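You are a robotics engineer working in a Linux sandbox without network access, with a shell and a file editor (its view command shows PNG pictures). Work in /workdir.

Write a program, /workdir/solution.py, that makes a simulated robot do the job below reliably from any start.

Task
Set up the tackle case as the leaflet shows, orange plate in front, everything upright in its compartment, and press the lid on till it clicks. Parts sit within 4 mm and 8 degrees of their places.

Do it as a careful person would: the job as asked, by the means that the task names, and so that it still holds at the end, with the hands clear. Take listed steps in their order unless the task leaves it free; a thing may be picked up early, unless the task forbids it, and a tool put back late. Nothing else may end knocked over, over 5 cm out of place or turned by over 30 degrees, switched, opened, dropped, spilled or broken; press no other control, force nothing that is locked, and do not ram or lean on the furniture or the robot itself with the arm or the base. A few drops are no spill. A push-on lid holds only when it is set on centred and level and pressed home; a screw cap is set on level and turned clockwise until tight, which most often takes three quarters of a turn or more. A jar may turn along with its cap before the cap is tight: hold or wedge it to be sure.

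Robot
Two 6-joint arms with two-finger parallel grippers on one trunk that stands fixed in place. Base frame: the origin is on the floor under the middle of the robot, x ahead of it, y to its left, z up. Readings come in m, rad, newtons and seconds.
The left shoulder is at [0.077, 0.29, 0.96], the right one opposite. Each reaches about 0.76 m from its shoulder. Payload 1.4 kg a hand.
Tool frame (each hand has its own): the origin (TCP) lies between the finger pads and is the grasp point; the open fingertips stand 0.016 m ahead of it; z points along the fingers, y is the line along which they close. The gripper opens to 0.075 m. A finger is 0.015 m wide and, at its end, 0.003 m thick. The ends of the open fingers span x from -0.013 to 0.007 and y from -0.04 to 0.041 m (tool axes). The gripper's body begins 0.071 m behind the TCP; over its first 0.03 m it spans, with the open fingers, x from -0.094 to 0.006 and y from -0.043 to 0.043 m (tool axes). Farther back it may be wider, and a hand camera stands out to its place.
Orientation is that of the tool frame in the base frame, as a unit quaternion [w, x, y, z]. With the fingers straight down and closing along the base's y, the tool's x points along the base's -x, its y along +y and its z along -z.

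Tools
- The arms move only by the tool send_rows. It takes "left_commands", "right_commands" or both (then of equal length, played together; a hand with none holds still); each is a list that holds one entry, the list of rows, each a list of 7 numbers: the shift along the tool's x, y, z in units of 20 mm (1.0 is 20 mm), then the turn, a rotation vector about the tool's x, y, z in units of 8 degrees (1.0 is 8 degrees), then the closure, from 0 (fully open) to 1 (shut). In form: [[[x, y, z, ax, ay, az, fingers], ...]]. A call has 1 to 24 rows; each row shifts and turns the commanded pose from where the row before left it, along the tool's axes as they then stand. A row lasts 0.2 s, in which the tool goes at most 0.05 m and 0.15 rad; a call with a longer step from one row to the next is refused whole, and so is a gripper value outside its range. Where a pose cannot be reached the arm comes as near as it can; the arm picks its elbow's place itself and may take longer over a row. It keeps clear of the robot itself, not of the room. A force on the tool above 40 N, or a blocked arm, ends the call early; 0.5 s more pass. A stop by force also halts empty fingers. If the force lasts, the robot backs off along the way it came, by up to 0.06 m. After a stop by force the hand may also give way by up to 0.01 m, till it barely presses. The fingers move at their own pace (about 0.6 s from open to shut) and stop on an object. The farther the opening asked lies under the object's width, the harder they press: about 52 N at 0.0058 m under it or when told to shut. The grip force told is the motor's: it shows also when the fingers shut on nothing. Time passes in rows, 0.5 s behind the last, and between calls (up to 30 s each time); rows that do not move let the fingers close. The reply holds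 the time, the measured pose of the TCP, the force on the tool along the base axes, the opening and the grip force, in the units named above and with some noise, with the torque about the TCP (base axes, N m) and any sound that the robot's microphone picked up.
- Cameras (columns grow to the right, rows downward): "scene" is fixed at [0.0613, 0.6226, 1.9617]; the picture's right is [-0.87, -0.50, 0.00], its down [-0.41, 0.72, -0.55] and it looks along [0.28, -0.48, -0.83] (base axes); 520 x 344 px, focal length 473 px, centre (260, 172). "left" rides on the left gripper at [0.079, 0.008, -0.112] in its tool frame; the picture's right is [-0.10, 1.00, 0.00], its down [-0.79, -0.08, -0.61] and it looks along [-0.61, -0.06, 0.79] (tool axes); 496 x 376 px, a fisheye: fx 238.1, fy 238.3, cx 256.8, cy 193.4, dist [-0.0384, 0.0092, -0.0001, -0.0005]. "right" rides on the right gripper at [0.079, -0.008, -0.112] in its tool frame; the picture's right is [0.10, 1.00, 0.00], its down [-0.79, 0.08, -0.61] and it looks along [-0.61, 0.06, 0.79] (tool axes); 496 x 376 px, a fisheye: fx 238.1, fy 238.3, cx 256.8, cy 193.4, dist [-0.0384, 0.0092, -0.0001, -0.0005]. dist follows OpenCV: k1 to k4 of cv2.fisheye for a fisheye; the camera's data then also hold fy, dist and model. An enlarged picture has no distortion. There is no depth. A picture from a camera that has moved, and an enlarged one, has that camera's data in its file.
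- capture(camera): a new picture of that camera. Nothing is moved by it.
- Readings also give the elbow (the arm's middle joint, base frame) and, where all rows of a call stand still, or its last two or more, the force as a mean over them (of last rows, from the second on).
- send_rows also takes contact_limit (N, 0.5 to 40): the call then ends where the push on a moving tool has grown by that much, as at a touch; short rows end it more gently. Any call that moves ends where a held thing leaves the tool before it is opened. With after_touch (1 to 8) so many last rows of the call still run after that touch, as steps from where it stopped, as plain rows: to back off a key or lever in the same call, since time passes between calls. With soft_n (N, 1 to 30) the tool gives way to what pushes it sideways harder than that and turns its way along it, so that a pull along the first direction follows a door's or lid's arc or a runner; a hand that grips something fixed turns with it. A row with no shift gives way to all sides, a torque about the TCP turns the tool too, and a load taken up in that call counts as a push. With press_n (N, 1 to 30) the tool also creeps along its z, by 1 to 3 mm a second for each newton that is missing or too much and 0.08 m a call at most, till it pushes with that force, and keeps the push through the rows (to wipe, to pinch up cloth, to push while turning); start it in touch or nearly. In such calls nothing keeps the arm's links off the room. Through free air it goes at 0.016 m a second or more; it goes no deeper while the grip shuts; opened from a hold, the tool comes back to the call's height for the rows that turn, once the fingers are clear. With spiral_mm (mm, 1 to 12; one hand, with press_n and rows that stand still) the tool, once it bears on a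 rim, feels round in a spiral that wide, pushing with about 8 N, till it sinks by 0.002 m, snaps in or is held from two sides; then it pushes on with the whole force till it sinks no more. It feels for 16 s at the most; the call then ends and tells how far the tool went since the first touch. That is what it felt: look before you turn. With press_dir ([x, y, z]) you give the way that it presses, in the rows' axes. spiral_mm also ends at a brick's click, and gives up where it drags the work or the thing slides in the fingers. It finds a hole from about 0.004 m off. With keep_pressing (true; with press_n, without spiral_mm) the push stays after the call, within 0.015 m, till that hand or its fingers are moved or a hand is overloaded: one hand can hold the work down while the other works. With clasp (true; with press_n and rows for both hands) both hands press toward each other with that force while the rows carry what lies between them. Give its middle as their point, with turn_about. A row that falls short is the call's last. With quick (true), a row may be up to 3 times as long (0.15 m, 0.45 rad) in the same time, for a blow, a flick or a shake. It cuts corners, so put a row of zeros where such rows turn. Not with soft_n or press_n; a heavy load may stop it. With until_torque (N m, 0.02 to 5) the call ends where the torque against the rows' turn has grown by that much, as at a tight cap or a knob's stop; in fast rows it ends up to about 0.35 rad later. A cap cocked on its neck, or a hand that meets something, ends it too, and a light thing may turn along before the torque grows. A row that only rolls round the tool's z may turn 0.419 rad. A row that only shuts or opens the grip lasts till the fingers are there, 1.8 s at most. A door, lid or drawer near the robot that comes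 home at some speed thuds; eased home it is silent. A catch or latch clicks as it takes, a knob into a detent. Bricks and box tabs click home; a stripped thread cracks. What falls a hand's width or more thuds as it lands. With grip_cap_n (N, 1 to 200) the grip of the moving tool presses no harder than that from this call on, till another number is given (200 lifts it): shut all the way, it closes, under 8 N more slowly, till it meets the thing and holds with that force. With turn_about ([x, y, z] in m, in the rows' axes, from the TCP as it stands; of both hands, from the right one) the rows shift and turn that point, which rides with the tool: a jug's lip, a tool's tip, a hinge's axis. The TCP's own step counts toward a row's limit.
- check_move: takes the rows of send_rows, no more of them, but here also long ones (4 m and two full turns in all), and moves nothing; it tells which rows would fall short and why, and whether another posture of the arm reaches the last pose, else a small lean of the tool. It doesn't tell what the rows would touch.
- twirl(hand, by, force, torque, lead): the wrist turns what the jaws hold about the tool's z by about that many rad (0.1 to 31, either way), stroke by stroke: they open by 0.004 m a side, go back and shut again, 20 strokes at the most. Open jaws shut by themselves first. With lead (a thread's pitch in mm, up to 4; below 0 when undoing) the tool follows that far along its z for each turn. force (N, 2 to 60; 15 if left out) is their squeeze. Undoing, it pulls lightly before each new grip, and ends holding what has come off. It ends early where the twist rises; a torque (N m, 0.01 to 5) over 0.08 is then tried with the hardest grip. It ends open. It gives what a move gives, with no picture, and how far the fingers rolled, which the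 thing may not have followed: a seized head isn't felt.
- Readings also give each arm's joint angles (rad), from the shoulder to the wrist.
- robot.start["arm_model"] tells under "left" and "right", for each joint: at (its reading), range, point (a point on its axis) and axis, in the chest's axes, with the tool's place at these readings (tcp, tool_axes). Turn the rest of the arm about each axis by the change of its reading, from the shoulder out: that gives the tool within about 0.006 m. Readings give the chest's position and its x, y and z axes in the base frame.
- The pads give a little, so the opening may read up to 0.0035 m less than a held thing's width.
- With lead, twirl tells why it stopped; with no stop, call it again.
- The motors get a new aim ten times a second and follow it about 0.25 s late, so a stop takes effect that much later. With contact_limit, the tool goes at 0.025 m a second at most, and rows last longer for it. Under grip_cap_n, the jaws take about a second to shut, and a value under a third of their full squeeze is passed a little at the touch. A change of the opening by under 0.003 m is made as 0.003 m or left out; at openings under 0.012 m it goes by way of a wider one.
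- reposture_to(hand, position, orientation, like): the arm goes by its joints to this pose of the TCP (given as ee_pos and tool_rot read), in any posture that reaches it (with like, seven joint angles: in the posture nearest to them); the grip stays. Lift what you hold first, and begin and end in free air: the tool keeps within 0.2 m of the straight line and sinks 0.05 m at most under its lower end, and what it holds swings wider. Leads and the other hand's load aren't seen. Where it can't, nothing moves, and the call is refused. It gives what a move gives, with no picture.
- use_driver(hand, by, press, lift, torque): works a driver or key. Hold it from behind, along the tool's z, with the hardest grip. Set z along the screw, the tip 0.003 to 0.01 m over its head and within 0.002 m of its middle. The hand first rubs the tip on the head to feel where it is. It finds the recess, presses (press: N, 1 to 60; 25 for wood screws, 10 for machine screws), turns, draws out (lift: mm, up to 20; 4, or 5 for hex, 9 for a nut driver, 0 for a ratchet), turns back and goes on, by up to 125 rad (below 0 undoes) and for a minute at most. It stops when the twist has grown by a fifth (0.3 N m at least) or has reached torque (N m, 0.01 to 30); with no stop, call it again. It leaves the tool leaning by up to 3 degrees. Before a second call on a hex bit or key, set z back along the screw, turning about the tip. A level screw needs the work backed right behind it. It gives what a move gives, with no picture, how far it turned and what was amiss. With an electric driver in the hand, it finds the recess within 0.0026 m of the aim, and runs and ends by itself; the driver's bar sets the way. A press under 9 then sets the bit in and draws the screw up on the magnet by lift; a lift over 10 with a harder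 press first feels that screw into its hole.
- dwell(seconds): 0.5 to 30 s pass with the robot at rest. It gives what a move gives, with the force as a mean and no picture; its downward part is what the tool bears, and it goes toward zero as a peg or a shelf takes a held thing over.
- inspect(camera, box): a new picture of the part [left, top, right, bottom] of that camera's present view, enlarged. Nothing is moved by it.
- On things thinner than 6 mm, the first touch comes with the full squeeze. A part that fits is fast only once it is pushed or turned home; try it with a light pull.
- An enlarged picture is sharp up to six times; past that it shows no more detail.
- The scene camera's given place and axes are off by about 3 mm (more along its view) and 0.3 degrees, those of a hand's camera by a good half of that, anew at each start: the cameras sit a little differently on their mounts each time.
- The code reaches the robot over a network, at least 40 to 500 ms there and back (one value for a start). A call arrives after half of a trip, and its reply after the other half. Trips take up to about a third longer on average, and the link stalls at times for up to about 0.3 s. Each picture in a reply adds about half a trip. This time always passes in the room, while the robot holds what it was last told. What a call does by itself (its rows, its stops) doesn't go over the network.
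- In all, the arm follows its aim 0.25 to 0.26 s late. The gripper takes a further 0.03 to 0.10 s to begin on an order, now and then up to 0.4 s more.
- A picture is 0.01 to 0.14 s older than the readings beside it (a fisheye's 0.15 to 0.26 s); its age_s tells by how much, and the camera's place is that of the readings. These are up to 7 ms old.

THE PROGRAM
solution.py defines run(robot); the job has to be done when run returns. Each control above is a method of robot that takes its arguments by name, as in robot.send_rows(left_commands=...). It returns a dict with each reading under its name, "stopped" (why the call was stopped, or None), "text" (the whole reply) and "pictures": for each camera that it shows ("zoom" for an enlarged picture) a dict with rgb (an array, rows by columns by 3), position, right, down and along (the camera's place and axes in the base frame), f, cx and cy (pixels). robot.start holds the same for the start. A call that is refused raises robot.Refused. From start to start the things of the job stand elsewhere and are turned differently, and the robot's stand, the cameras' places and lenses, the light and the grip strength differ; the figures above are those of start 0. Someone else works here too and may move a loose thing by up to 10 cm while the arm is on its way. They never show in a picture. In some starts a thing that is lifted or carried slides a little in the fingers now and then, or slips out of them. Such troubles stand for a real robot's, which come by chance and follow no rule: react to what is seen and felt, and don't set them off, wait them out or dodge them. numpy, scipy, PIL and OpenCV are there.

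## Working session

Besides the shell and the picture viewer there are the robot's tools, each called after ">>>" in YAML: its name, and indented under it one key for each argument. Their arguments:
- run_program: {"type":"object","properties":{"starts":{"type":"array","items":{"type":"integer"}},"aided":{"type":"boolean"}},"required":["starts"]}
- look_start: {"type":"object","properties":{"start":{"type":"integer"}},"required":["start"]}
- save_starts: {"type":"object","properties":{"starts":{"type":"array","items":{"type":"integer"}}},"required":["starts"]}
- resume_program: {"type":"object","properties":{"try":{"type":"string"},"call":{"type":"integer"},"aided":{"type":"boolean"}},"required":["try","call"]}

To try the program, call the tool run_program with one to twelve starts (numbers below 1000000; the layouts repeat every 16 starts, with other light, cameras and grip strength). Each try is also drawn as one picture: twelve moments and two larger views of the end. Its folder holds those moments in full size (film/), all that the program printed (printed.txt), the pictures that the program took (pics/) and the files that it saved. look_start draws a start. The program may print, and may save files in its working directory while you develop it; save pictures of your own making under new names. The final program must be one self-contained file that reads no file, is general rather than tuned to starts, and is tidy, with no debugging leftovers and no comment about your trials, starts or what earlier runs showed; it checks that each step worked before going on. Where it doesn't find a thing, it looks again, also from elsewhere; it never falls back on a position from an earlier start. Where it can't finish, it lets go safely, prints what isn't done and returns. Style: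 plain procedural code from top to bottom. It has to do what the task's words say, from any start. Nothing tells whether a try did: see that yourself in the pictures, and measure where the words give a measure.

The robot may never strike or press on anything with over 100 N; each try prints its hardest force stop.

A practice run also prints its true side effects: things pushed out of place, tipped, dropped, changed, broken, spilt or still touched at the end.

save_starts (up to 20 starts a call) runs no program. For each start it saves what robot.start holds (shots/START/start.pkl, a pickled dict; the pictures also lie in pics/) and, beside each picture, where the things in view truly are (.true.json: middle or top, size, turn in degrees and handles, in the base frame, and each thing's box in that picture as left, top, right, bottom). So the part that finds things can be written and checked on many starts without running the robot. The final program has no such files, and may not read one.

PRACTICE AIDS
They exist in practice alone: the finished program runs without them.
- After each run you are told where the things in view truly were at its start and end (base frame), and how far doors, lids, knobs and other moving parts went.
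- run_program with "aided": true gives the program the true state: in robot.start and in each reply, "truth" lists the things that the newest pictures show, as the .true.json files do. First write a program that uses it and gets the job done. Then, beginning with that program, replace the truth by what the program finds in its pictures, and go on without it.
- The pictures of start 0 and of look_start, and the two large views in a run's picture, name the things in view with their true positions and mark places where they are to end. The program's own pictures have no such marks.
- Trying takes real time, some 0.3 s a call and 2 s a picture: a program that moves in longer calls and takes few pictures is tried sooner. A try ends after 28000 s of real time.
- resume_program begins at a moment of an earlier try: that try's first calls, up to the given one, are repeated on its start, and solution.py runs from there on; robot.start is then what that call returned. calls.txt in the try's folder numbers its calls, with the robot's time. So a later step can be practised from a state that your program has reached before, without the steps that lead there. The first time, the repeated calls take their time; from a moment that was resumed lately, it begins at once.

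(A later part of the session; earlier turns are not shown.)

```bash
cd /workdir; cat src/c_things.py
```

```text
# ---------------------------------------------------------------- things

POT = turned((0.0184, 0), (0.0193, 0.016), (0.0195, 0.0226), (0.0179, 0.024))
SPOOL = turned((0.0229, 0.0172), (0.0229, 0.0185), (0.0224, 0.019))
BOBBER = turned((0.0135, 0.0139), (0.0125, 0.0237), (0.0066, 0.029))
WEIGHT = turned((0.0118, 0), (0.013, 0.003), (0.0127, 0.008), (0.0113, 0.015), (0.0075, 0.021), (0.004, 0.0246))
LURE = mirrored((0.001, 0.014), (-0.0228, 0.0036), (-0.003, 0.0096), (0.0188, 0.0105), (0.0345, 0.0056), (0.0378, 0.0015))
TAIL = mirrored((0.006, 0.0094), (-0.038, 0.0095), (-0.023, 0.0033))
DIVIDER = np.vstack([block([-0.027, 0.027], [-0.001, 0.001], [0]), block([-0.0285, 0.0285], [-0.001, 0.001], [0.003, 0.036])])
RACKED_DIVIDER = block([-0.0285, 0.0285], [-0.001, 0.001], [0.012, 0.036])
HANDLE = block([-0.0395, 0.0395], [-0.0063, 0.0063], [0.0125, 0.0345])
LID_HALF, LID_TOP = np.array([0.1432, 0.0949]), 0.012
CLEAR_PLATE = block(*np.outer(LID_HALF, [-1, 1]), [0, LID_TOP])
RACK_FLOOR, CASE_FLOOR = 0.008, 0.004


def kind(name, parts, half, height, grip_height, symmetry=0.0, level=0.0):
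    """A sort of thing: its coloured convex parts, half its footprint, its height, where it is gripped, the
    turn after which it looks the same (0 if round), and the height at which it stands before it is packed."""
    half = np.broadcast_to(half, 2)
    return SimpleNamespace(name=name, parts=parts, half=half, extent=LID_HALF if name == "lid" else half,
                           height=height, grip_height=grip_height, symmetry=symmetry, level=level,
                           thinnest=max(2 * half[1] - 0.007, 0.0007))


KINDS = {each.name: each for each in (
    kind("gold lure", [("yellow", LURE), ("red", TAIL)], (0.0385, 0.011), 0.016, 0.013, 2 * np.pi),
    kind("teal lure", [("teal", LURE), ("red", TAIL)], (0.0385, 0.011), 0.016, 0.013, 2 * np.pi),
    kind("green pot", [("green", POT)], 0.0195, 0.024, 0.019),
    kind("black pot", [("black", POT)], 0.0195, 0.024, 0.019),
    kind("spool", [("blue", SPOOL)], 0.023, 0.019, 0.016),
    kind("red bobber", [("red", BOBBER)], 0.0135, 0.035, 0.016),
    kind("yellow bobber", [("yellow", BOBBER)], 0.0135, 0.035, 0.016),
    kind("pink weight", [("pink", WEIGHT)], 0.013, 0.03, 0.013),
    kind("purple weight", [("purple", WEIGHT)], 0.013, 0.03, 0.013),
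    kind("divider", [("orange", DIVIDER)], (0.0285, 0.001), 0.036, 0.028, np.pi, RACK_FLOOR),
    kind("lid", [("orange", HANDLE), ("grey", CLEAR_PLATE)], (0.0405, 0.007), 0.035, 0.026, np.pi))}
DIVIDERS, LID = KINDS["divider"], KINDS["lid"]


def place(name, x, y, yaw=0.0, z=CASE_FLOOR):
    """A place in the case, and whether its part is there."""
    return SimpleNamespace(sort=KINDS[name], pose=flat(x, y, yaw, z), filled=False)


def leaflet():
    """The places that the leaflet shows, in its order."""
    outer, inner = 0.1033, 0.0343
    return [place("divider", ROW, 0), place("divider", 0, SLOT_PITCH), place("divider", 0, -SLOT_PITCH),
            place("divider", -ROW, SLOT_PITCH), place("divider", -ROW, 0), place("divider", -ROW, -SLOT_PITCH),
            place("gold lure", ROW, 0.069, -np.pi / 2), place("teal lure", ROW, -0.069, -np.pi / 2),
            place("green pot", 0, outer), place("spool", 0, 0.032),
            place("spool", 0, -0.032), place("black pot", 0, -outer),
            place("red bobber", -ROW, outer), place("yellow bobber", -ROW, inner),
            place("pink weight", -ROW, -inner), place("purple weight", -ROW, -outer),
            place("lid", 0, 0, np.pi / 2, 0.034)]


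def silhouette(view, points):
    """The corners of a convex point set that make its outline in a picture, in order."""
    seen = apply(inv(view.pose), points)
    plane = (seen[:, :2] / np.maximum(seen[:, 2:], 1e-3)).astype(np.float32)
    return points[cv2.convexHull(plane, returnPoints=False)[:, 0]]


def outline(view, points):
    """Points spread along a silhouette, their pixels, and the outward normals there."""
    ring = silhouette(view, points)
    sides = np.roll(ring, -1, 0) - ring
    lengths = norm(project(view, ring + sides) - project(view, ring), axis=1)
    counts = np.ceil(lengths / max(lengths.sum() / 70, 1) + 1e-6).astype(int)
    side = np.repeat(np.arange(len(ring)), counts)
    points = ring[side] + sides[side] * np.concatenate([(np.arange(n) + 0.5) / n for n in counts])[:, None]
    uv = project(view, points)
    normal = (project(view, points + 0.01 * sides[side]) - uv)[:, ::-1] * [1, -1]
    return points, uv, normal / (norm(normal, axis=1, keepdims=True) + 1e-12)


def compartment(w, points):
    """A number for the compartment in which each point of the case frame lies; 0 outside the case."""
    row = np.rint(points[:, 0] / ROW)
    number = 10 * (row + 2)
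    for x, y in [each.pose[:2, 3] for each in w.places if each.filled and each.sort is DIVIDERS]:
        number += (row == round(x / ROW)) & (points[:, 1] > y)
    return number * (np.abs(points[:, :2]) < CASE_HALF).all(1)


def behind_wall(w, view, points):
    """Which points the walls and dividers of the case hide from the camera."""
    eye, points = apply(inv(case_pose(w)), view.pose[None, :3, 3])[0], apply(inv(case_pose(w)), points)
    at_rim = points + (eye - points) * np.clip((RIM + 0.002 - points[:, 2:]) / max(eye[2] - points[:, 2].min(), 1e-3), 0, 1)
    return compartment(w, points) != compartment(w, at_rim)


def edge_profiles(w, view, parts, T, steps, fine):
    """Looks across the outline of a thing at pose T for the place where its colour ends; if fine, for any
    sharp step, as sheen takes the colour from the very edge.

    Returns the edge's strength at those steps (pixels) across each visible point, how a nudge of
    the thing moves each point, and the share of the outline that is in view.
    """
    found, half = [], max(2 * (steps[1] - steps[0]), 1)
    for colour, shape in parts:
        points, uv, normal = outline(view, apply(T, shape))
        seen = (sample(view.blind, uv[:, None])[:, 0] == 0) & ~behind_wall(w, view, points)
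        others = [apply(T, other) for _, other in parts if other is not shape and other is not CLEAR_PLATE]
        if others:
            seen &= sample(cover(view, others, 1), uv[:, None])[:, 0] == 0
        rates = np.stack([((project(view, points + 1e-5 * e) - uv) * normal).sum(1) for e in T[:3, :3].T], 1) / 1e-5
        inner, middle, outer = [uv[:, None] + normal[:, None] * (steps + shift)[:, None] for shift in (-half, 0, half)]
        drop = np.tanh(4 * sample(tint(view, colour), inner)) - np.tanh(4 * sample(tint(view, colour), outer))
        if fine:
            drop = 0.2 * drop + np.tanh(2 * norm(sample(view.log, inner) - sample(view.log, outer), axis=2))
        drop = np.maximum(drop, 0) * (sample(view.blind, middle) == 0)
        found.append(np.c_[drop, rates, np.cross(apply(inv(T), points), rates), seen])
    found = np.vstack(found)
    seen = found[:, -1] > 0
    return found[seen, :-7], found[seen, -7:-1], seen.mean()


def fit_outline(w, view, parts, T, spread):
    """Fits a thing's coloured parts to a picture, from pose T with that spread (shifts and turns, its own axes).

    Returns the pose, the share of the visible outline that agrees, and the share that is in view.
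    """
    scale = view.lens["f"] / norm(T[:3, 3] - view.pose[:3, 3])
    first, last = float(np.clip(2.5 * scale * max(spread[:3]), 4, 60)), max(2.0, 0.001 * scale)
    prior, start = np.diag(1 / (np.array(spread) + 1e-5) ** 2), T
    for reach, fine in ((first, False), (0.6 * first, False), (3.5 * last, True), (last, True), (last, True)):
        steps = np.linspace(-reach, reach, 49)
        drop, J, in_view = edge_profiles(w, view, parts, T, steps, fine)
        if fine and reach > last:
            root = np.minimum(spread, np.repeat([0.0015, 0.06], 3))
            T = T @ nudge(root * consensus(w, np.minimum(drop, 0.6), reach, J * root))
            continue
        peak = np.argmax(drop * (1 - 0.5 * (steps / reach) ** 2), 1)
        weight = drop ** 2 * (np.abs(steps - steps[peak][:, None]) <= max(reach / 12, 1)) + 1e-9
        miss, trust = weight @ steps / weight.sum(1), np.clip(drop[np.arange(len(J)), peak] / 0.4, 0, 1) ** 2
        step = np.zeros(6)
        for _ in range(4):
            weight = trust / (1 + ((miss - J @ step) / (0.3 * reach)) ** 2) / (0.6 * reach) ** 2
            step = np.linalg.solve(J.T @ (J * weight[:, None]) + prior, J.T @ (weight * miss) - prior @ offset(inv(start) @ T))
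        T = T @ nudge(step)
    agrees = (np.abs(miss - J @ step) < 0.6 + 0.0003 * scale) & (trust > 0.2)
    return T, agrees.sum() / max(len(agrees), 1), in_view


def blob_shape(moments):
    """Middle and covariance of a patch of pixels."""
    area = moments["m00"] + 1e-9
    spread = np.array([[moments["mu20"], moments["mu11"]], [moments["mu11"], moments["mu02"]]]) / area
    return np.array([moments["m10"], moments["m01"]]) / area, spread + 0.5 * np.eye(2)


def guess_poses(view, sort, shape, middle, spread, level):
    """Poses of a thing whose main part, of that shape, would make such a patch; the likeliest first."""
    point = on_level(view, middle, level + (shape[:, 2].min() + shape[:, 2].max()) / 2)
    guesses = []
    for yaw in np.arange(0, sort.symmetry or 0.01, 7.5 * DEG):
        T = flat(*(point - about(2, yaw) @ shape.mean(0))[:2], yaw, level)
        model = blob_shape(cv2.moments(project(view, silhouette(view, apply(T, shape))).astype(np.float32)))
        guesses.append((norm(np.log(np.linalg.eigvals(inv(model[1]) @ spread).real)), yaw, T))
    guesses.sort(key=lambda guess: guess[0])
    opposite = [guess for guess in guesses if abs(wrap(guess[1] - guesses[0][1])) > 150 * DEG]
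    return [T for unlike, _, T in guesses[:1] + opposite[:1] if unlike < 1.2]


def filled(w, view, parts, T):
    """The least share of a part's visible inside that has the part's colour."""
    shares = []
    for colour, shape in parts:
        ring = outline(view, apply(T, shape))[0]
        inside = np.linspace(ring, ring.mean(0), 6)[1:-1].reshape(-1, 3)
        uv = project(view, inside)[:, None]
        seen = (sample(view.blind, uv)[:, 0] == 0) & ~behind_wall(w, view, inside)
        shares.append(np.mean(sample(tint(view, colour), uv)[seen] > 0) if seen.any() else 0.5)
    return min(shares[0], 0.4 + min(shares))


def in_case(w, T, margin=0.0):
    return bool((np.abs((inv(case_pose(w)) @ T)[:2, 3]) < CASE_HALF + margin).all())


def within(sort, T, point, margin):
    return bool((np.abs(apply(inv(T), point[None])[0, :2]) < sort.half + margin).all())


def share_of(view, colour, points):
    """The share of the visible points that has a colour; nan if most are hidden."""
    uv = project(view, points)[:, None]
    seen = sample(view.blind, uv) == 0
    return np.mean(sample(tint(view, colour), uv)[seen] > 0) if seen.mean() > 0.5 else np.nan


def near_enough(view, point):
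    return norm(point - view.pose[:3, 3]) < 2.6 * view.pose[2, 3] + 0.05


def lid_poses(view, middle):
    """The pose of the lid, if the orange patch at that pixel is its handle: the clear plate greys the wood around."""
    poses = flat(*on_level(view, middle, HANDLE[:, 2].mean())[:2], np.arange(0, 180, 5) * DEG)
    points = footprint(LID_HALF - 0.01, LID_TOP)
    shares = np.nan_to_num([share_of(view, "grey", apply(T, points[np.abs(points[:, 1]) > 0.03])) for T in poses])
    return [poses[ndimage.uniform_filter1d(shares, 5, mode="wrap").argmax()]] if shares.max() > 0.6 else []


def spot(w, view, sort):
    """Sightings of things of a sort that stand on the table or in the case."""
    parts = [("orange", RACKED_DIVIDER)] if sort is DIVIDERS else sort.parts
    colour, shape = parts[0]
    mask = ((tint(view, colour) > 0) & (view.blind == 0)).astype(np.uint8)
    _, labels, boxes, _ = cv2.connectedComponentsWithStats(mask)
    found = []
    for label in np.flatnonzero(boxes[1:, 4] > 20) + 1:
        hull = cv2.convexHull(np.argwhere(labels == label)[:, ::-1].astype(np.float32) + 0.5)
        middle, spread = blob_shape(cv2.moments(hull))
        point = on_level(view, middle, 0.015)
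        if not (w.edge < point[0] < 0.86 and abs(point[1]) < 0.8 and near_enough(view, point)):
            continue
        if colour == "orange" and in_case(w, pose(point), 0.025):
            continue
        guesses = guess_poses(view, sort, shape, middle, spread, CASE_FLOOR if in_case(w, pose(point)) else sort.level)
        if colour == "orange":
            lids = lid_poses(view, middle)
            guesses = lids if sort is LID else [] if lids else guesses
        for T in guesses:
            T, agrees, in_view = fit_outline(w, view, parts, T, standing(sort, 0.005 if sort is LID else 0.003))
            fill = filled(w, view, parts, T)
            if agrees > 0.6 and in_view > 0.45 and agrees * fill > (0.72 if colour == "black" else 0.42):
                doubt = norm(point - view.pose[:3, 3]) ** 2 / (view.pose[2, 3] * (agrees * in_view) ** 2)
                found.append(SimpleNamespace(sort=sort, pose=T, doubt=doubt, merit=agrees * fill * len(sort.parts)))
    return found


def standing(sort, shift):
    """The spread of a thing that stands level, within about that much of where it is expected."""
    return [shift, shift, 0.001, 0, 0, 30 * shift * (sort.symmetry > 0)]


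def overlap(a, b):
    return within(a.sort, a.pose, b.pose[:3, 3], 0.008) or within(b.sort, b.pose, a.pose[:3, 3], 0.008)


def notice(w, view):
    """Brings the list of loose things up to date with a picture."""
    w.things = [thing for thing in w.things if not (near_enough(view, thing.pose[:3, 3]) and share_of(
        view, "wood", apply(thing.pose, footprint(0.6 * thing.sort.half, thing.sort.height / 3))) > 0.8)]
    settled = [SimpleNamespace(sort=each.sort, pose=case_pose(w) @ each.pose) for each in w.places if each.filled]
    sorts = [sort for sort in KINDS.values() if any(each.sort is sort and not each.filled for each in w.places)]
    for seen in sorted((seen for sort in sorts for seen in spot(w, view, sort)), key=lambda seen: -seen.merit):
        if any(overlap(seen, other) for other in settled):
            continue
        settled.append(seen)
        known = [thing for thing in w.things if overlap(seen, thing)]
        if not known:
            w.things.append(seen)
        elif seen.doubt < known[0].doubt and (seen.sort is known[0].sort or seen.merit > known[0].merit):
            vars(known[0]).update(vars(seen))
    handles = [thing for thing in w.things if thing.sort is LID]
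    w.things = [thing for thing in w.things if thing.sort in sorts
                and not (thing.sort is DIVIDERS and any(overlap(thing, lid) for lid in handles))]
    racked = [thing.pose for thing in w.things if thing.sort is DIVIDERS]
    for T in racked:
        in_a_row = sum(norm(gap(T, other)[:2]) < 0.05 for other in racked) > 1
        if in_a_row and not any(within(DIVIDERS, cell, T[:3, 3], 0.018) for cell in w.rack):
            w.rack.append(T)
```

```bash
cd /workdir; cat src/d_plan.py
```

```text
# ---------------------------------------------------------------- room for the hand

TRAVEL_HEIGHT, RELEASE_GAP, WALL_OPENING = 0.062, 0.002, 0.02
RACK_CELL = (0.035, 0.019)
UNDERSIDE = np.array([[0.007, 0, -0.01], [0.007, 0, -0.04], [0.007, 0, -0.07], [0.05, 0, -0.108], [0.095, 0, -0.115]])


def prism(T, half, top, rounding=0.0):
    """An upright obstacle whose footprint is a box with rounded corners."""
    return [*T[:2, 3], heading(T), *half, rounding, top]


def prisms_of(sort, T):
    body = prism(T, sort.half, T[2, 3] + sort.height, sort.half[1] if not sort.symmetry else 0)
    return [body, prism(T, LID_HALF, T[2, 3] + LID_TOP)] if sort is LID else [body]


def case_prisms(case, places):
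    """The walls and ribs of the case at that pose, and what is in those places."""
    rows = ROW * np.arange(-1.5, 2)
    boxes = [(x, 0, WALL / 2, CASE_HALF[1]) for x in rows]
    boxes += [(0, side * (CASE_HALF[1] - WALL / 2), CASE_HALF[0], WALL / 2) for side in (-1, 1)]
    boxes += [(x, y, 0.0055, 0.004) for x, y in grid(rows, SLOT_PITCH * np.arange(-1, 2))]
    walls = [prism(case @ flat(x, y), half, RIM) for x, y, *half in boxes]
    return walls + [row for each in places for row in prisms_of(each.sort, case @ each.pose)]


def table_prisms(w, skip=None):
    """The rack and the loose things."""
    rack = [prism(T, RACK_CELL, 0.02) for T in w.rack]
    return rack + [row for thing in w.things if thing is not skip for row in prisms_of(thing.sort, thing.pose)]


def obstacles(w, skip=None):
    return case_prisms(case_pose(w), [each for each in w.places if each.filled]) + table_prisms(w, skip)


def clearance(points, prisms):
    """Least distance of each set of points from the obstacles; below zero inside one."""
    least = np.full(points.shape[:-1], 0.06)
    low = points[..., 2] < RIM + 0.02
    near, found = points[low], least[low]
    for x, y, yaw, half_x, half_y, rounding, top in prisms:
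        beyond = np.abs((near[:, :2] - [x, y]) @ about(2, yaw)[:2, :2]) - [half_x - rounding, half_y - rounding]
        beside = norm(np.maximum(beyond, 0), axis=1) + np.minimum(np.maximum(*beyond.T), 0) - rounding
        found = np.minimum(found, np.maximum(beside, near[:, 2] - top))
    least[low] = found
    return least.min(-1)


def finger_points(width):
    """Points along the edges of the fingers and over their outer faces."""
    parts = hand_parts(width)
    edges = [np.linspace(part[:4], part[4:], 21) for part in parts[:2]]
    edges += [np.linspace(part[[0, 1, 2, 3]], part[[8, 9, 4, 5]], 13) for part in parts[2:4]]
    faces = [np.linspace(edge[::2, 1], edge[::2, 3], 10)[1:-1] for edge in edges]
    return np.vstack([each.reshape(-1, 3) for each in edges + faces])


def body_points():
    """Points over the front of the hand's body and round its camera."""
    camera = hand_parts(0)[5].reshape(-1, 2, 3)[[3, 1, 0, 2]]
    ring = np.vstack([np.linspace(a, b, int(norm(b[0] - a[0]) / 0.008) + 2) for a, b in zip(camera, camera[1:])])
    return np.vstack([np.linspace(ring[:, 0], ring[:, 1], 6).reshape(-1, 3),
                      grid(np.linspace(-0.094, 0.007, 12), np.linspace(-0.045, 0.045, 11), [-0.068])])


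def hovering(T, load=np.zeros((1, 3))):
    """Tool poses above T at which the hand and the points of its load pass over everything."""
    lowest = apply(T, np.vstack([*hand_parts(0.05), load]))[..., 2].min(-1)
    return pose(np.maximum(TRAVEL_HEIGHT - lowest, 0)[..., None] * [0, 0, 1]) @ T


def strain(w, arm, T):
    """How hard tool poses are for an arm: 0 at ease, infinite out of reach."""
    q = joints_for(w, arm, T)
    room = np.minimum(q - JOINT_LOW, JOINT_HIGH - q)
    cost = (np.maximum(1 - room / [0.2, 0.2, 0.5, 0.15, 0.25, 0.2], 0) ** 2) @ [3, 3, 6, 3, 3, 3]
    off_trunk = norm(apply(T, UNDERSIDE[-1:])[..., 0, :2], axis=-1) > 0.205
    return np.where((room.min(-1) > 0.02) & off_trunk, cost + 0.3 * q[..., 4] ** 2, np.inf)


def crowding(T, width, prisms):
    """How tight it is for the hand at tool poses T with that opening: 0 with room, infinite where it hits."""
    fingers, body = apply(T, finger_points(width)), apply(T, body_points())
    lowest = np.minimum(fingers[..., 2].min(-1), body[..., 2].min(-1))
    room = np.min([clearance(fingers, prisms), clearance(body, prisms) - 0.005, 4 * lowest - 0.004], 0)
    return np.where(room > 0.0005, 4 * np.maximum(1 - room / 0.007, 0) ** 2, np.inf)


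def awkwardness(w, arm, T, width, prisms):
    """The cost of coming straight down to tool poses T."""
    cost = np.maximum(strain(w, arm, T), strain(w, arm, hovering(T)))
    cost[cost < np.inf] += crowding(T[cost < np.inf], width, prisms)
    return cost


# ---------------------------------------------------------------- grasps

PAD = pose([0, 0, -0.008])


def grips(sort):
    """Poses of the tool in a thing's frame, and what each costs."""
    leans = np.r_[-20:41:10, 15, 25, 35, 45:61:3]
    shifts = {"divider": [0], "lid": [0, -0.015, -0.028]}.get(sort.name, [0, -0.006, -0.011])
    rises = [0, 0.004] if sort.height > 0.02 else [0]
    yaw, lean, shift, rise = grid([0, 180] if sort.symmetry else [0], leans, shifts, rises).T
    keep = (lean > 44) | ((shift == 0) & (rise == 0))
    yaw, lean, shift, rise = yaw[keep], lean[keep], shift[keep], rise[keep]
    forth = 0.004 * (sort.symmetry > np.pi)
    poses = (flat(forth, 0, yaw * DEG) @ flat(shift, 0, 0, sort.grip_height + rise)
             @ pose([0, 0, 0], attitude(0, lean * DEG)) @ PAD)
    return poses, ((lean - 15) / 25) ** 2 - 300 * shift + 200 * rise


def slants(sort):
    """Turns of the tool about a thing that stands, which shutting the fingers undoes, and what each costs."""
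    if not sort.symmetry:
        return flat(0, 0, np.arange(0, 360, 15) * DEG), np.zeros(24)
    twists, tips = {"divider": ([0], [0]), "lid": ([0, -8, 8], np.r_[-32:33:8])}.get(
        sort.name, (np.r_[-45:46:15], [0, -10, 10]))
    twist, tip = grid(twists, tips).T
    pivot = pose([0, 0, sort.grip_height - 0.008])
    lift = pose(np.abs(tip)[:, None] * [0, 0, 0.00015])
    return (lift @ flat(0, 0, twist * DEG) @ pivot @ pose([0, 0, 0], about(0, tip * DEG)) @ inv(pivot),
            (twist / 15) ** 2 + np.abs(tip) / 6)


def opening_for(sort, gap_each_side, twist=0.0):
    across = (2 * sort.half[1] + 0.022 * abs(np.sin(twist))) / abs(np.cos(twist)) if sort.symmetry else 2 * sort.half[1]
    return min(across + 2 * gap_each_side, FULL_OPENING)


def taking_costs(w, arm, thing, prisms):
    """Tool poses, openings and costs for taking a thing, by slant and grip. Beside a part in the case
    only the fingertips need room: the tapered fingers then ease it away from the wall."""
    sort, (turns, turn_cost), (holds, hold_cost) = thing.sort, slants(thing.sort), grips(thing.sort)
    poses = thing.pose @ turns[:, None] @ holds
    spare, short = 0.008, 0
    if in_case(w, thing.pose) and sort is not LID:
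        spare, short = (0.002 if sort.half[1] > 0.015 else 0.003), 0.009
    widths = np.array([opening_for(sort, spare, heading(turn)) for turn in turns])
    costs = np.zeros(poses.shape[:2])
    for width in set(widths):
        costs[widths == width] = awkwardness(w, arm, raised(poses[widths == width], short), width, prisms)
    return poses, widths, costs + turn_cost[:, None] + hold_cost


def lays(sort):
    """Turns with which a thing may be set down, and what each costs. A lure may be tipped: it rocks upright."""
    yaw, tip = grid(np.arange(0, 2 * np.pi, sort.symmetry or 15 * DEG), [0, -7, 7] if sort.symmetry > np.pi else [0]).T
    return flat(0, 0, yaw, 0.00012 * np.abs(tip)) @ pose([0, 0, 0], about(0, tip * DEG)), np.abs(tip)[:, None] / 3


def laying_poses(sort, T):
    """Tool poses for laying a thing at T, by turn and grip."""
    return T @ lays(sort)[0][:, None] @ grips(sort)[0]


def packing_costs(sort):
    """What each grip costs for laying a part in the case, where leaning fingers lack room and spoil the view."""
    lean = np.arccos(-grips(sort)[0][:, 2, 2]) / DEG
    if sort is DIVIDERS:
        return 0 * lean
    return np.where(lean > 36, np.inf, np.maximum(0.6 * (lean - 25) if sort is LID else 0.1 * (lean - 20), 0))


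def laying_costs(w, arm, sort, goal, prisms, some):
    """The costs of laying a thing at a goal, by turn and grip; only some grips are weighed."""
    poses = laying_poses(sort, goal)
    costs = lays(sort)[1] + np.where(some, packing_costs(sort) if in_case(w, goal) else 0 * grips(sort)[1], np.inf)
    some = costs[0] < np.inf
    if some.any():
        costs[:, some] += awkwardness(w, arm, poses[:, some], opening_for(sort, RELEASE_GAP), prisms)
    return costs


def loose(w, sort):
    return [thing for thing in w.things if thing.sort is sort]


def fetching_costs(w, arm, sort):
    """What each grip costs for getting hold of a sort of thing. Small parts can be set down on the way and
    taken anew, the lid only by the same hand, dividers not at all."""
    things, anew = loose(w, sort), grips(sort)[1] + 2
    if not things:
        return anew
    direct = max((taking_costs(w, arm, thing, [])[2].min(0) for thing in things), key=np.min)
    same_side = things[0].pose[1, 3] * arm.side > 0
    return direct if sort is DIVIDERS or (sort is LID and not same_side) else np.minimum(direct, anew + 5 * (not same_side))


def transfers(w, thing, goals):
    """For each goal that a thing can be brought to in one grip, the easiest way to do so."""
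    prisms, holds = obstacles(w, thing), grips(thing.sort)[0]
    takings = [(arm, *taking_costs(w, arm, thing, prisms)) for arm in w.arms]
    for goal in goals:
        poses, plans = laying_poses(thing.sort, goal), []
        for arm, takes, widths, taking in takings:
            taking = taking + w.restless * w.random.random(taking.shape)
            laying = laying_costs(w, arm, thing.sort, goal, prisms, taking.min(0) < np.inf)
            grip = np.argmin(taking.min(0) + laying.min(0))
            slant, turn = taking[:, grip].argmin(), laying[:, grip].argmin()
            plans.append(SimpleNamespace(
                thing=thing, goal=goal, arm=arm, cost=taking[slant, grip] + laying[turn, grip],
                approach=inv(thing.pose) @ takes[slant, grip], width=widths[slant], hold=holds[grip],
                turn=inv(goal) @ poses[turn, grip] @ inv(holds[grip])))
        if min(plan.cost for plan in plans) < np.inf:
            yield min(plans, key=lambda plan: plan.cost)


def free_spots(w, thing, zone):
    """Poses on the table at which a thing would stand clear of the others and of a zone, and what each costs."""
    half, yaws = thing.sort.extent, np.arange(0, thing.sort.symmetry or 0.01, 45 * DEG)
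    spots = flat(*grid(np.arange(0.3, 0.68, 0.03), w.middle + np.arange(-0.6, 0.61, 0.03), yaws).T)
    points = apply(spots, footprint(half))
    room = clearance(points, table_prisms(w, thing) + swept([case_pose(w)]) + zone)
    costs = 3 * norm(spots[:, :2, 3] - thing.pose[:2, 3], axis=1) + 6 * np.abs(spots[:, 0, 3] - 0.4) - 20 * room
    free = (room > (0.012 if thing.sort is LID else 0.025)) & (points[..., 0].min(1) > w.edge + 0.025)
    free &= points[..., 0].max(1) < w.back - 0.05 * (thing.sort is not LID)
    return spots[free], costs[free]


def detour(w, thing, zone, onward):
    """The best way to move a thing to a free spot outside a zone, from which it could go on to the onward pose."""
    sort, prisms, (spots, costs) = thing.sort, obstacles(w, thing), free_spots(w, thing, zone)
    if not len(spots):
        return None
    poses = laying_poses(sort, spots[:, None, None])
    reach = np.array([strain(w, arm, raised(poses, 0.06)) for arm in w.arms])
    some = reach.min(0) < np.inf
    reach[:, some] += np.where(clearance(apply(poses[some], UNDERSIDE), swept([case_pose(w)])) > 0.003, 0, np.inf)
    reach = (reach + lays(sort)[1]).min(2) + grips(sort)[1]
    taking = np.array([taking_costs(w, arm, thing, prisms)[2].min(0) for arm in w.arms])
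    if onward is not None:
        laying = np.array([laying_costs(w, arm, sort, onward, prisms, True).min(0) for arm in w.arms])
        remaining = (reach + laying[:, None]).min((0, 2))
        relaying = 6 + (reach + remaining[:, None]).min(1)
        remaining = np.minimum(remaining, (reach + relaying[:, None]).min((0, 2)))
        costs += np.minimum(remaining, 40 + 50 * norm(spots[:, :2, 3] - onward[:2, 3], axis=1))
    for T in [thing.pose] + [T for each, T in w.tried if each is sort and onward is not None]:
        costs += 10 * (np.abs(gap(spots, T)) < np.repeat([0.04, 0.3], 3)).all(1)
    ranks = costs + (reach + taking[:, None]).min((0, 2))
    order = [k for k in np.argsort(ranks)[:40] if ranks[k] < np.inf]
    plans = list(islice(transfers(w, thing, spots[order]), 8))
    return min(plans, key=lambda plan: plan.cost + costs[np.all(spots == plan.goal, (1, 2))][0], default=None)


def best_pull(w, arm, lid):
    """Tool poses before and after the longest free pull on the lid's handle, towards the arm; or None.
    The shut fingers reach over the handle and hook its far edge."""
    out = lid.pose[:2, 3] - arm.base[:2]
    radial, prisms = flat(*lid.pose[:2, 3], np.arctan2(out[1], out[0])), obstacles(w, lid)
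    along, overhang, lean = grid([-0.028, 0, 0.028], [0.018, 0.012, 0.008], np.arange(30, 63, 2) * DEG).T
    across = 1 / np.abs((inv(lid.pose) @ radial)[:2, 0] / LID.half).max()
    tips = apply(lid.pose, np.outer(along, [1, 0, 0])) + np.outer(across + overhang, radial[:3, 0])
    tips[:, 2] = LID.height - 0.002 - np.minimum(overhang / np.tan(lean), 0.012)
    hooks = pose(tips, attitude(heading(radial), lean)) @ pose([-0.007, 0, -0.016])
    for length in np.arange(0.06, 0.01, -0.01):
        pull = pose(-length * radial[:3, 0])
        costs = awkwardness(w, arm, hooks, 0, prisms) + crowding(pull @ hooks, 0, prisms)
        costs += 8 * lean + 20 * np.abs(along) - 250 * overhang
        if costs.min() < np.inf and clearance(apply(pull @ lid.pose, footprint(LID_HALF)), prisms) > 0.008:
            return hooks[costs.argmin()], pull @ hooks[costs.argmin()]
    return None


# ---------------------------------------------------------------- where the case should stand

def stand_costs(w, stands):
    """For poses of the case, what it costs to fill its places and to reach past it for the things.
    The hardest steps count most."""
    total = np.zeros(len(stands))
    for index, each in enumerate(w.places):
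        poses = laying_poses(each.sort, each.pose)
        inside = crowding(poses, opening_for(each.sort, RELEASE_GAP), case_prisms(np.eye(4), w.places[:index]))
        inside += packing_costs(each.sort) + lays(each.sort)[1]
        alive, options = total < np.inf, []
        for arm in w.arms:
            cost = inside - inside.min() + fetching_costs(w, arm, each.sort)
            some = cost < min(cost.min() + 7, 12)
            options.append(strain(w, arm, stands[alive, None] @ raised(hovering(poses[some]), 0.01)) + cost[some])
        total[alive] += np.hstack(options).min(1, initial=np.inf) ** 3
    for thing in w.things:
        poses, _, cost = min((taking_costs(w, arm, thing, []) for arm in w.arms), key=lambda each: each[2].min())
        some = cost < cost.min() + 5
        points = apply(inv(stands)[:, None] @ poses[some], UNDERSIDE[2:])
        hits = (np.abs(points) < np.r_[CASE_HALF + 0.025, RIM + 0.01]).all(3).any(2)
        total += np.where(hits, np.inf, cost[some] - cost.min()).min(1, initial=15) ** 3
    return total ** (1 / 3)


def case_route(w, goal):
    """Poses of the case on its way past rack and lid: straight if it can, else sideways first; or None.
    A wide turn is made on arrival, a slight one as it goes."""
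    start, share = case_pose(w), np.linspace(0, 1, 11)
    turn = wrap(heading(goal) - heading(start))
    fixed = [prism(T, RACK_CELL, 1) for T in w.rack] + [prism(thing.pose, LID_HALF, 1) for thing in loose(w, LID)]
    for haste in (1, 2, 5):
        points = start[:2, 3] + np.c_[share, np.minimum(haste * share, 1)] * (goal - start)[:2, 3]
        route = flat(*points.T, heading(start) + share * turn * (abs(turn) < 45 * DEG))
        if abs(turn) >= 45 * DEG:
            route = np.concatenate([route, route[-1] @ flat(0, 0, np.linspace(0, turn, 19)[1:])])
        outline = apply(route, footprint(CASE_HALF))
        room = clearance(outline, fixed)
        if room.min() >= min(room[0], 0.008) and outline[..., 0].max() < w.back:
            return route
    return None


def swept(route):
    return [prism(T, CASE_HALF + 0.003, RIM) for T in route]


def blocking(w, route):
    """The small parts that stand in the way of the case."""
    parts = [thing for thing in w.things if thing.sort not in (DIVIDERS, LID) and not in_case(w, thing.pose)]
    return [thing for thing in parts if clearance(apply(thing.pose, footprint(thing.sort.half)), swept(route)) < 0.012]


def best_stand(w):
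    """Where the case should stand, plate in front, for all its places to be within easy reach; or None."""
    case, nearest = case_pose(w), w.edge + CASE_HALF[0] + 0.005
    xs = np.arange(max(nearest - 0.015, 0.43), 0.54, 0.015)
    stands = flat(*grid(xs, np.arange(-0.16, 0.17, 0.015), np.array([-8, 0, 8]) * DEG).T)
    stands = np.concatenate([case[None], stands]) if abs(wrap(heading(case))) < 12 * DEG else stands
    costs = stand_costs(w, stands) + 35 * wrap(heading(stands)) ** 2 + 100 * np.maximum(nearest - stands[:, 0, 3], 0)
    costs += 3 * norm(stands[:, :2, 3] - case[:2, 3], axis=1) + 1.5 * np.any(stands != case, axis=(1, 2))
    best, least = None, np.inf
    for k in np.argsort(costs):
        if costs[k] >= least:
            break
        route = case_route(w, stands[k])
        if route is not None:
            cost = costs[k] + 0.4 * len(blocking(w, route)) * np.any(stands[k] != case)
            best, least = (stands[k], cost) if cost < least else (best, least)
    return best


def best_stroke(w, route):
    """The arm and the grip on a wall that slide the case farthest along a route, and the poses that it covers."""
    long_walls = grid(ROW * np.arange(-1.5, 2), SLOT_PITCH * np.arange(-1.5, 2), [-90, 90], np.r_[-10:46:9])
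    end_walls = grid(ROW * np.arange(-1, 2), np.array([-1, 1]) * (CASE_HALF[1] - WALL / 2), [0, 180], np.r_[-10:46:9])
    x, y, yaw, lean = np.vstack([long_walls, end_walls]).T
    holds = flat(x, y, yaw * DEG, RIM - 0.008) @ pose([0, 0, 0], attitude(0, lean * DEG)) @ PAD
    best = SimpleNamespace(cost=np.inf)
    for arm in w.arms:
        strains = np.array([strain(w, arm, raised(T @ holds, 0.02)) for T in route])
        strains[0] = awkwardness(w, arm, route[0] @ holds, WALL_OPENING, obstacles(w))
        strains = np.maximum.accumulate(strains) + 20 * np.hypot(x, y) + ((lean - 10) / 25) ** 2
        costs = strains[1:] + np.linspace(15, 0, len(route))[1:, None]
        steps, grip = np.unravel_index(costs.argmin(), costs.shape)
        if costs.min() < best.cost:
            best = SimpleNamespace(cost=costs.min(), arm=arm, hold=holds[grip], route=route[:steps + 2])
    return best
```

```bash
cd /workdir; sed -n 1,330p src/e_work.py
```

```text
# ---------------------------------------------------------------- getting about

PARKING = (0.30, 0.42, 0.24, 10, 12)
CASE_LOOKOUTS = [(0.46, 0.08, 0.25, -25, 17), (0.40, 0.16, 0.26, -40, 20), (0.50, 0.22, 0.26, -10, 22)]
TABLE_LOOKOUTS = [(0.46, 0.08, 0.25, -25, 17), (0.34, 0.10, 0.22, -28, 12), (0.50, 0.34, 0.25, 0, 20), PARKING]
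MORE_LOOKOUTS = [(0.58, 0.12, 0.18, -15, 38), (0.60, 0.38, 0.18, 5, 38), (0.46, 0.55, 0.20, 25, 20),
                 (0.42, 0.28, 0.16, 25, 8), (0.40, 0.00, 0.16, -40, 10), (0.28, 0.24, 0.16, -10, 0)]


def lookout(arm, x, y, z, yaw, lean):
    """A pose of the left tool, mirrored for the right one; angles in degrees."""
    return pose([x, y * arm.side, z], attitude(yaw * arm.side * DEG, lean * DEG))


def other(w, arm):
    return w.arms[arm is w.arms[0]]


def nearer(w, point):
    return w.arms[int(point[1] < 0)]


def above(arm, T):
    """The pose over T at which this hand and what it holds pass over everything."""
    if not arm.held:
        return hovering(T)
    return hovering(T, apply(arm.held.pose, footprint(arm.held.sort.extent)))


def drawn_in(arm, T, reach):
    """Tool pose T, moved towards the arm's base until it is within that reach."""
    out = T[:2, 3] - arm.base[:2]
    return pose([*(out * min(reach / norm(out) - 1, 0)), 0]) @ T


def rise(w, arm):
    """Goes up until the hand passes over everything; at the end of its reach, inwards as well."""
    goal = above(arm, tool_pose(w, arm))
    for attempt in range(8):
        if tool_pose(w, arm)[2, 3] > goal[2, 3] - 0.011:
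            return get_in_step(w, arm)
        if attempt and strain(w, arm, goal) == np.inf:
            goal = drawn_in(arm, goal, norm(goal[:2, 3] - arm.base[:2]) - 0.015)
        glide(w, arm, goal, pace=0.015, free=False)
        arm.aim = arm.aim if arm.in_step else arm.q
    raise Unfinished(f"the {arm.hand} hand is stuck")


def travel(w, arm, *targets):
    """Goes up, then over to the targets."""
    for pace in (0.03, 0.02, 0.01):
        rise(w, arm)
        if glide(w, arm, *targets, pace=pace):
            return
    raise Unfinished(f"the {arm.hand} arm is blocked")


def descend(w, arm, T, *heights):
    """Comes down over a tool pose by way of those heights, mending its aim at each."""
    for height in heights:
        far = norm(gap(tool_pose(w, arm), raised(T, height))[:3]) > 0.025
        if not (glide(w, arm, raised(T, height), pace=0.012) if far else inch(w, arm, raised(T, height))):
            break


def step_back(w, arm):
    """Sends an arm to its post, out of the other one's way."""
    post = lookout(arm, *PARKING) if arm.post is None else arm.post
    if norm(gap(tool_pose(w, arm), post)[:3]) > 0.025:
        travel(w, arm, post)


def visit(w, arm, T):
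    step_back(w, other(w, arm))
    travel(w, arm, T)


# ---------------------------------------------------------------- looking

PLATE = grid([-CASE_HALF[0] - 0.002], np.linspace(-0.028, 0.028, 8), np.linspace(0.014, 0.026, 4))


def find_case(w, arm):
    """Looks for the case from where the hand is, then from lookouts. Returns a picture of it."""
    for place in [None] + CASE_LOOKOUTS:
        if place:
            visit(w, arm, lookout(arm, *place))
        view = snap(w, arm)
        if (w.spread[CASE_STATE, CASE_STATE][0, 0] < 0.05 ** 2 and track_case(w, view)) or spot_case(w, view):
            return view
    raise Unfinished("the case was not found")


def calibrate(w, arm):
    """Learns the errors of an arm and its camera by looking at the case from several sides that have to agree."""
    visit(w, arm, lookout(arm, *CASE_LOOKOUTS[0]))
    set_opening(w, arm, FULL_OPENING)
    balance(w, arm)
    before = w.state.copy(), w.spread.copy()
    for attempt in range(4):
        views, found = [find_case(w, arm)], [case_pose(w)[:2, 3]]
        for back, aside, *stance in ((0.06, 0.05, 0.17, -50, 22), (0.08, 0, 0.16, 15, 25), (0, 0.04, 0.2, -20, 40)):
            x, y = found[-1]
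            travel(w, arm, lookout(arm, min(x - back, 0.56 if back == 0 else 0.48), max(y * arm.side + aside, 0), *stance))
            views.append(find_case(w, arm))
            found.append(case_pose(w)[:2, 3])
        note("calibrated", np.ptp(found, axis=0) * 1000)
        if np.ptp(found, axis=0).max() < 0.02:
            return seat_camera(w, arm, views)
        w.state, w.spread = before[0].copy(), before[1].copy()
        loosen_case(w, 0.05 * attempt, 0.3 * attempt)
    raise Unfinished("the views of the case do not agree")


def plate_in_front(w, arm):
    """Whether the side of the case that faces the robot bears the orange plate."""
    x, y, yaw = w.state[CASE_STATE]
    shares = []
    for aside in (0.03, -0.03):
        visit(w, arm, pose([min(x - 0.14, 0.45), y + aside, 0.16], attitude(-0.3 * arm.side, 15 * DEG)))
        view = find_case(w, arm)
        shares.append(share_of(view, "orange", apply(case_pose(w) @ flat(0, 0, wrap(yaw, np.pi) - yaw), PLATE)))
    return np.mean(shares) > 0.35


def look(w, arm):
    """Keeps the case and the loose things up to date from where the hand is. Returns the picture."""
    view = snap(w, arm)
    track_case(w, view)
    notice(w, view)
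    return view


def missing(w):
    """The sorts of which fewer loose ones are known than places wait for."""
    waiting = [each.sort for each in w.places if not each.filled]
    return [sort for sort in waiting if sum(each is sort for each in waiting) > len(loose(w, sort))]


def survey(w, lookouts, enough=lambda: False):
    """Looks over the table with both hands in turn, until it has seen enough. Returns the pictures."""
    views = []
    for arm in sorted(w.arms, key=lambda arm: arm.side * tool_pose(w, arm)[1, 3]):
        for place in lookouts:
            if not enough():
                visit(w, arm, lookout(arm, *place))
                views.append(look(w, arm))
    return views


def find(w, sort):
    """The loose things of a sort; searches for them if none is known."""
    for lookouts in (TABLE_LOOKOUTS, MORE_LOOKOUTS):
        survey(w, lookouts, lambda: loose(w, sort))
    if not loose(w, sort):
        raise Unfinished(f"no {sort.name} was found")
    return loose(w, sort)


def measure(w, arm, parts, T, spread):
    """The pose of a thing near T, from an enlarged picture; None if it is not there."""
    points = apply(T, np.vstack([shape for _, shape in parts]))
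    view = snap(w, arm, points.mean(0), norm(points - points.mean(0), axis=1).max() + 0.012)
    T, agrees, in_view = fit_outline(w, view, parts, T, spread)
    fill = filled(w, view, parts, T)
    note("measure", round(agrees, 2), round(in_view, 2), round(fill, 2))
    return T if agrees > 0.45 and in_view > 0.25 and fill > 0.1 and agrees + fill > 0.9 else None


def forget(w, thing):
    w.things = [each for each in w.things if each is not thing]


def still_there(w, arm, thing):
    """Measures a thing from close by; forgets it if it is gone."""
    T = measure(w, arm, thing.sort.parts, thing.pose, standing(thing.sort, 0.004))
    if T is None:
        forget(w, thing)
        return False
    thing.pose, thing.doubt = flat(*T[:2, 3], heading(T), T[2, 3]), 0.0
    return True


# ---------------------------------------------------------------- taking and laying

def gripped(arm, sort):
    """Whether the fingers stand as far apart as that sort of thing is wide."""
    return sort.thinnest < arm.width < 2 * sort.half[1] + (0.01 if sort is LID else 0.004)


def check_grip(w, arm):
    """Measures how the held thing sits in the fingers."""
    held = arm.held
    spread = [0.003, 0.003, 0.0015, 0, 0, 0.08 * (held.sort.symmetry > 0)]
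    T = measure(w, arm, held.sort.parts, tool_pose(w, arm) @ held.pose, spread)
    if T is not None:
        note("grip", offset(inv(tool_pose(w, arm) @ held.pose) @ T) * 1000)
        held.pose = inv(tool_pose(w, arm)) @ T


def after_slip(w):
    """Clears the hand that has lost its load, and looks where that fell."""
    arm = next(arm for arm in w.arms if arm.held)
    point, arm.held = tool_pose(w, arm)[:2, 3], None
    note("SLIP", tool_pose(w, arm)[:3, 3])
    rise(w, arm)
    set_opening(w, arm, FULL_OPENING)
    for each in w.arms:
        each.post = None
    for height, aside in ((0.2, -0.3), (0.13, 0.2)):
        look(w, overlook(w, point, height, aside))


def let_go(w, arm, width):
    """Opens the fingers, but not so far that they wedge between walls, and draws them off slowly."""
    least = 2 * arm.held.sort.half[1] + 0.001 if arm.held else 0
    arm.held = arm.post = None
    set_opening(w, arm, width)
    if arm.width < width - 0.0006:
        note("wedged", width, arm.width)
        set_opening(w, arm, max(arm.width - 0.0025, least))
    T = tool_pose(w, arm)
    for height in (0.007, 0.018):
        inch(w, arm, raised(T, height), pace=0.004, free=False)
    note("up", width, gap(tool_pose(w, arm), T)[:3] @ T[:3, :3] * 1000)
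    rise(w, arm)


def take(w, plan):
    """Picks a thing up, unless a closer look shows it elsewhere than planned. Tells whether it is held."""
    arm, thing, planned = plan.arm, plan.thing, plan.thing.pose
    if other(w, arm).post is not None and norm(gap(other(w, arm).post, planned)[:2]) < 0.25:
        other(w, arm).post = None
    visit(w, arm, hovering(planned @ plan.approach))
    set_opening(w, arm, plan.width)
    look(w, arm)
    top = thing.sort.height - thing.sort.grip_height + 0.012
    for heights in ((top + 0.012, top + 0.006), (top, 0.4 * top, 0)):
        if not still_there(w, arm, thing) or np.any(np.abs(gap(thing.pose, planned)) > np.repeat([0.007, 0.12], 3)):
            return False
        descend(w, arm, thing.pose @ plan.approach, *heights)
    sunk = inv(thing.pose @ plan.approach) @ tool_pose(w, arm)
    note("sunk", offset(sunk) * 1000)
    if norm(sunk[:3, 3]) > 0.005:
        return False
    squeeze(w, arm, 20 if thing.sort not in (DIVIDERS, LID) else 50)
    note("width", arm.width)
    if not gripped(arm, thing.sort):
        let_go(w, arm, plan.width)
        return False
    forget(w, thing)
    remaining = offset(inv(thing.pose @ plan.approach) @ tool_pose(w, arm)) * [1, 0, 1, 0, 1, 0]
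    arm.held = SimpleNamespace(sort=thing.sort, pose=inv(plan.hold @ nudge(remaining)), home=thing.pose)
    rise(w, arm)
    if thing.sort is LID:
        arm.post = raised(drawn_in(arm, above(arm, thing.pose @ plan.hold), 0.45), 0.02)
        travel(w, arm, arm.post)
    return True


def lay(w, arm, goal):
    """Sets the held thing down at the pose that goal() gives."""
    sort = arm.held.sort

    def tool(height):
        return raised(goal() @ inv(arm.held.pose), height)

    travel(w, arm, above(arm, tool(0)))
    if in_case(w, goal()):
        find_case(w, arm)
        travel(w, arm, above(arm, tool(0)))
    check_grip(w, arm)
    descend(w, arm, tool(0), 0.04, 0.022)
    for _ in range(4):
        descend(w, arm, tool(0), 0.013, 0.008, 0.004)
        inch(w, arm, tool(0.0005), free=False)
        miss = gap(tool_pose(w, arm) @ arm.held.pose, goal())
        note("laid", miss * 1000)
        if norm(miss[:2]) < (0.0013 if in_case(w, goal()) else 0.01) or miss[2] > 0.006:
            break
    widths = [opening_for(sort, spare) for spare in (0.009, 0.007, 0.005, 0.004, 0.003)]
    roomy = [width for width in widths if crowding(tool_pose(w, arm), width, obstacles(w)) < 3]
    let_go(w, arm, max(roomy + [opening_for(sort, RELEASE_GAP)]))


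def set_aside(w, thing, zone, onward=None):
    """Tries once to move a thing to a free spot outside a zone, from which it can go on to the onward pose."""
    plan = detour(w, thing, zone, onward)
    note("aside", thing.sort.name, thing.pose[:2, 3], plan and (plan.arm.hand, plan.goal[:2, 3].round(3), round(plan.cost, 1)))
    if thing.sort is LID and (plan is None or plan.cost > 5) and draw_in(w, thing):
        return
    if plan is None:
        look_closer(w, thing)
    elif take(w, plan):
        lay(w, plan.arm, lambda: plan.goal @ plan.turn)
        w.tried.append((thing.sort, thing.pose))
        look(w, plan.arm)


def look_closer(w, thing):
    """Looks again at a thing for which no grip was found."""
    arm = overlook(w, thing.pose[:2, 3], 0.11, w.random.uniform(-0.3, 0.3))
    forget(w, thing)
    look(w, arm)


# ---------------------------------------------------------------- the case

def slide_case(w, stroke):
    """Grips a wall of the case and slides it along the stroke's route."""
    arm, start = stroke.arm, stroke.route[0]
    visit(w, arm, hovering(start @ stroke.hold))
    set_opening(w, arm, WALL_OPENING)
    notice(w, find_case(w, arm))
    if norm(gap(case_pose(w), start)[:2]) > 0.012 or blocking(w, stroke.route):
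        return
    travel(w, arm, hovering(case_pose(w) @ stroke.hold))
    descend(w, arm, case_pose(w) @ stroke.hold, 0.022, 0)
    if 0.001 < squeeze(w, arm, 50) < 0.006:
        hold = inv(case_pose(w)) @ tool_pose(w, arm)
        glide(w, arm, *(stroke.route[1:] @ hold), pace=0.015, free=False)
        moved = tool_pose(w, arm) @ inv(hold)
        w.state[CASE_STATE] = *moved[:2, 3], heading(moved)
    loosen_case(w, 0.005, 0.05)
    let_go(w, arm, WALL_OPENING)
    notice(w, find_case(w, arm))


def stand_case(w):
    """Slides the case, clearing its way first, until its places are within reach and its plate is in front."""
```

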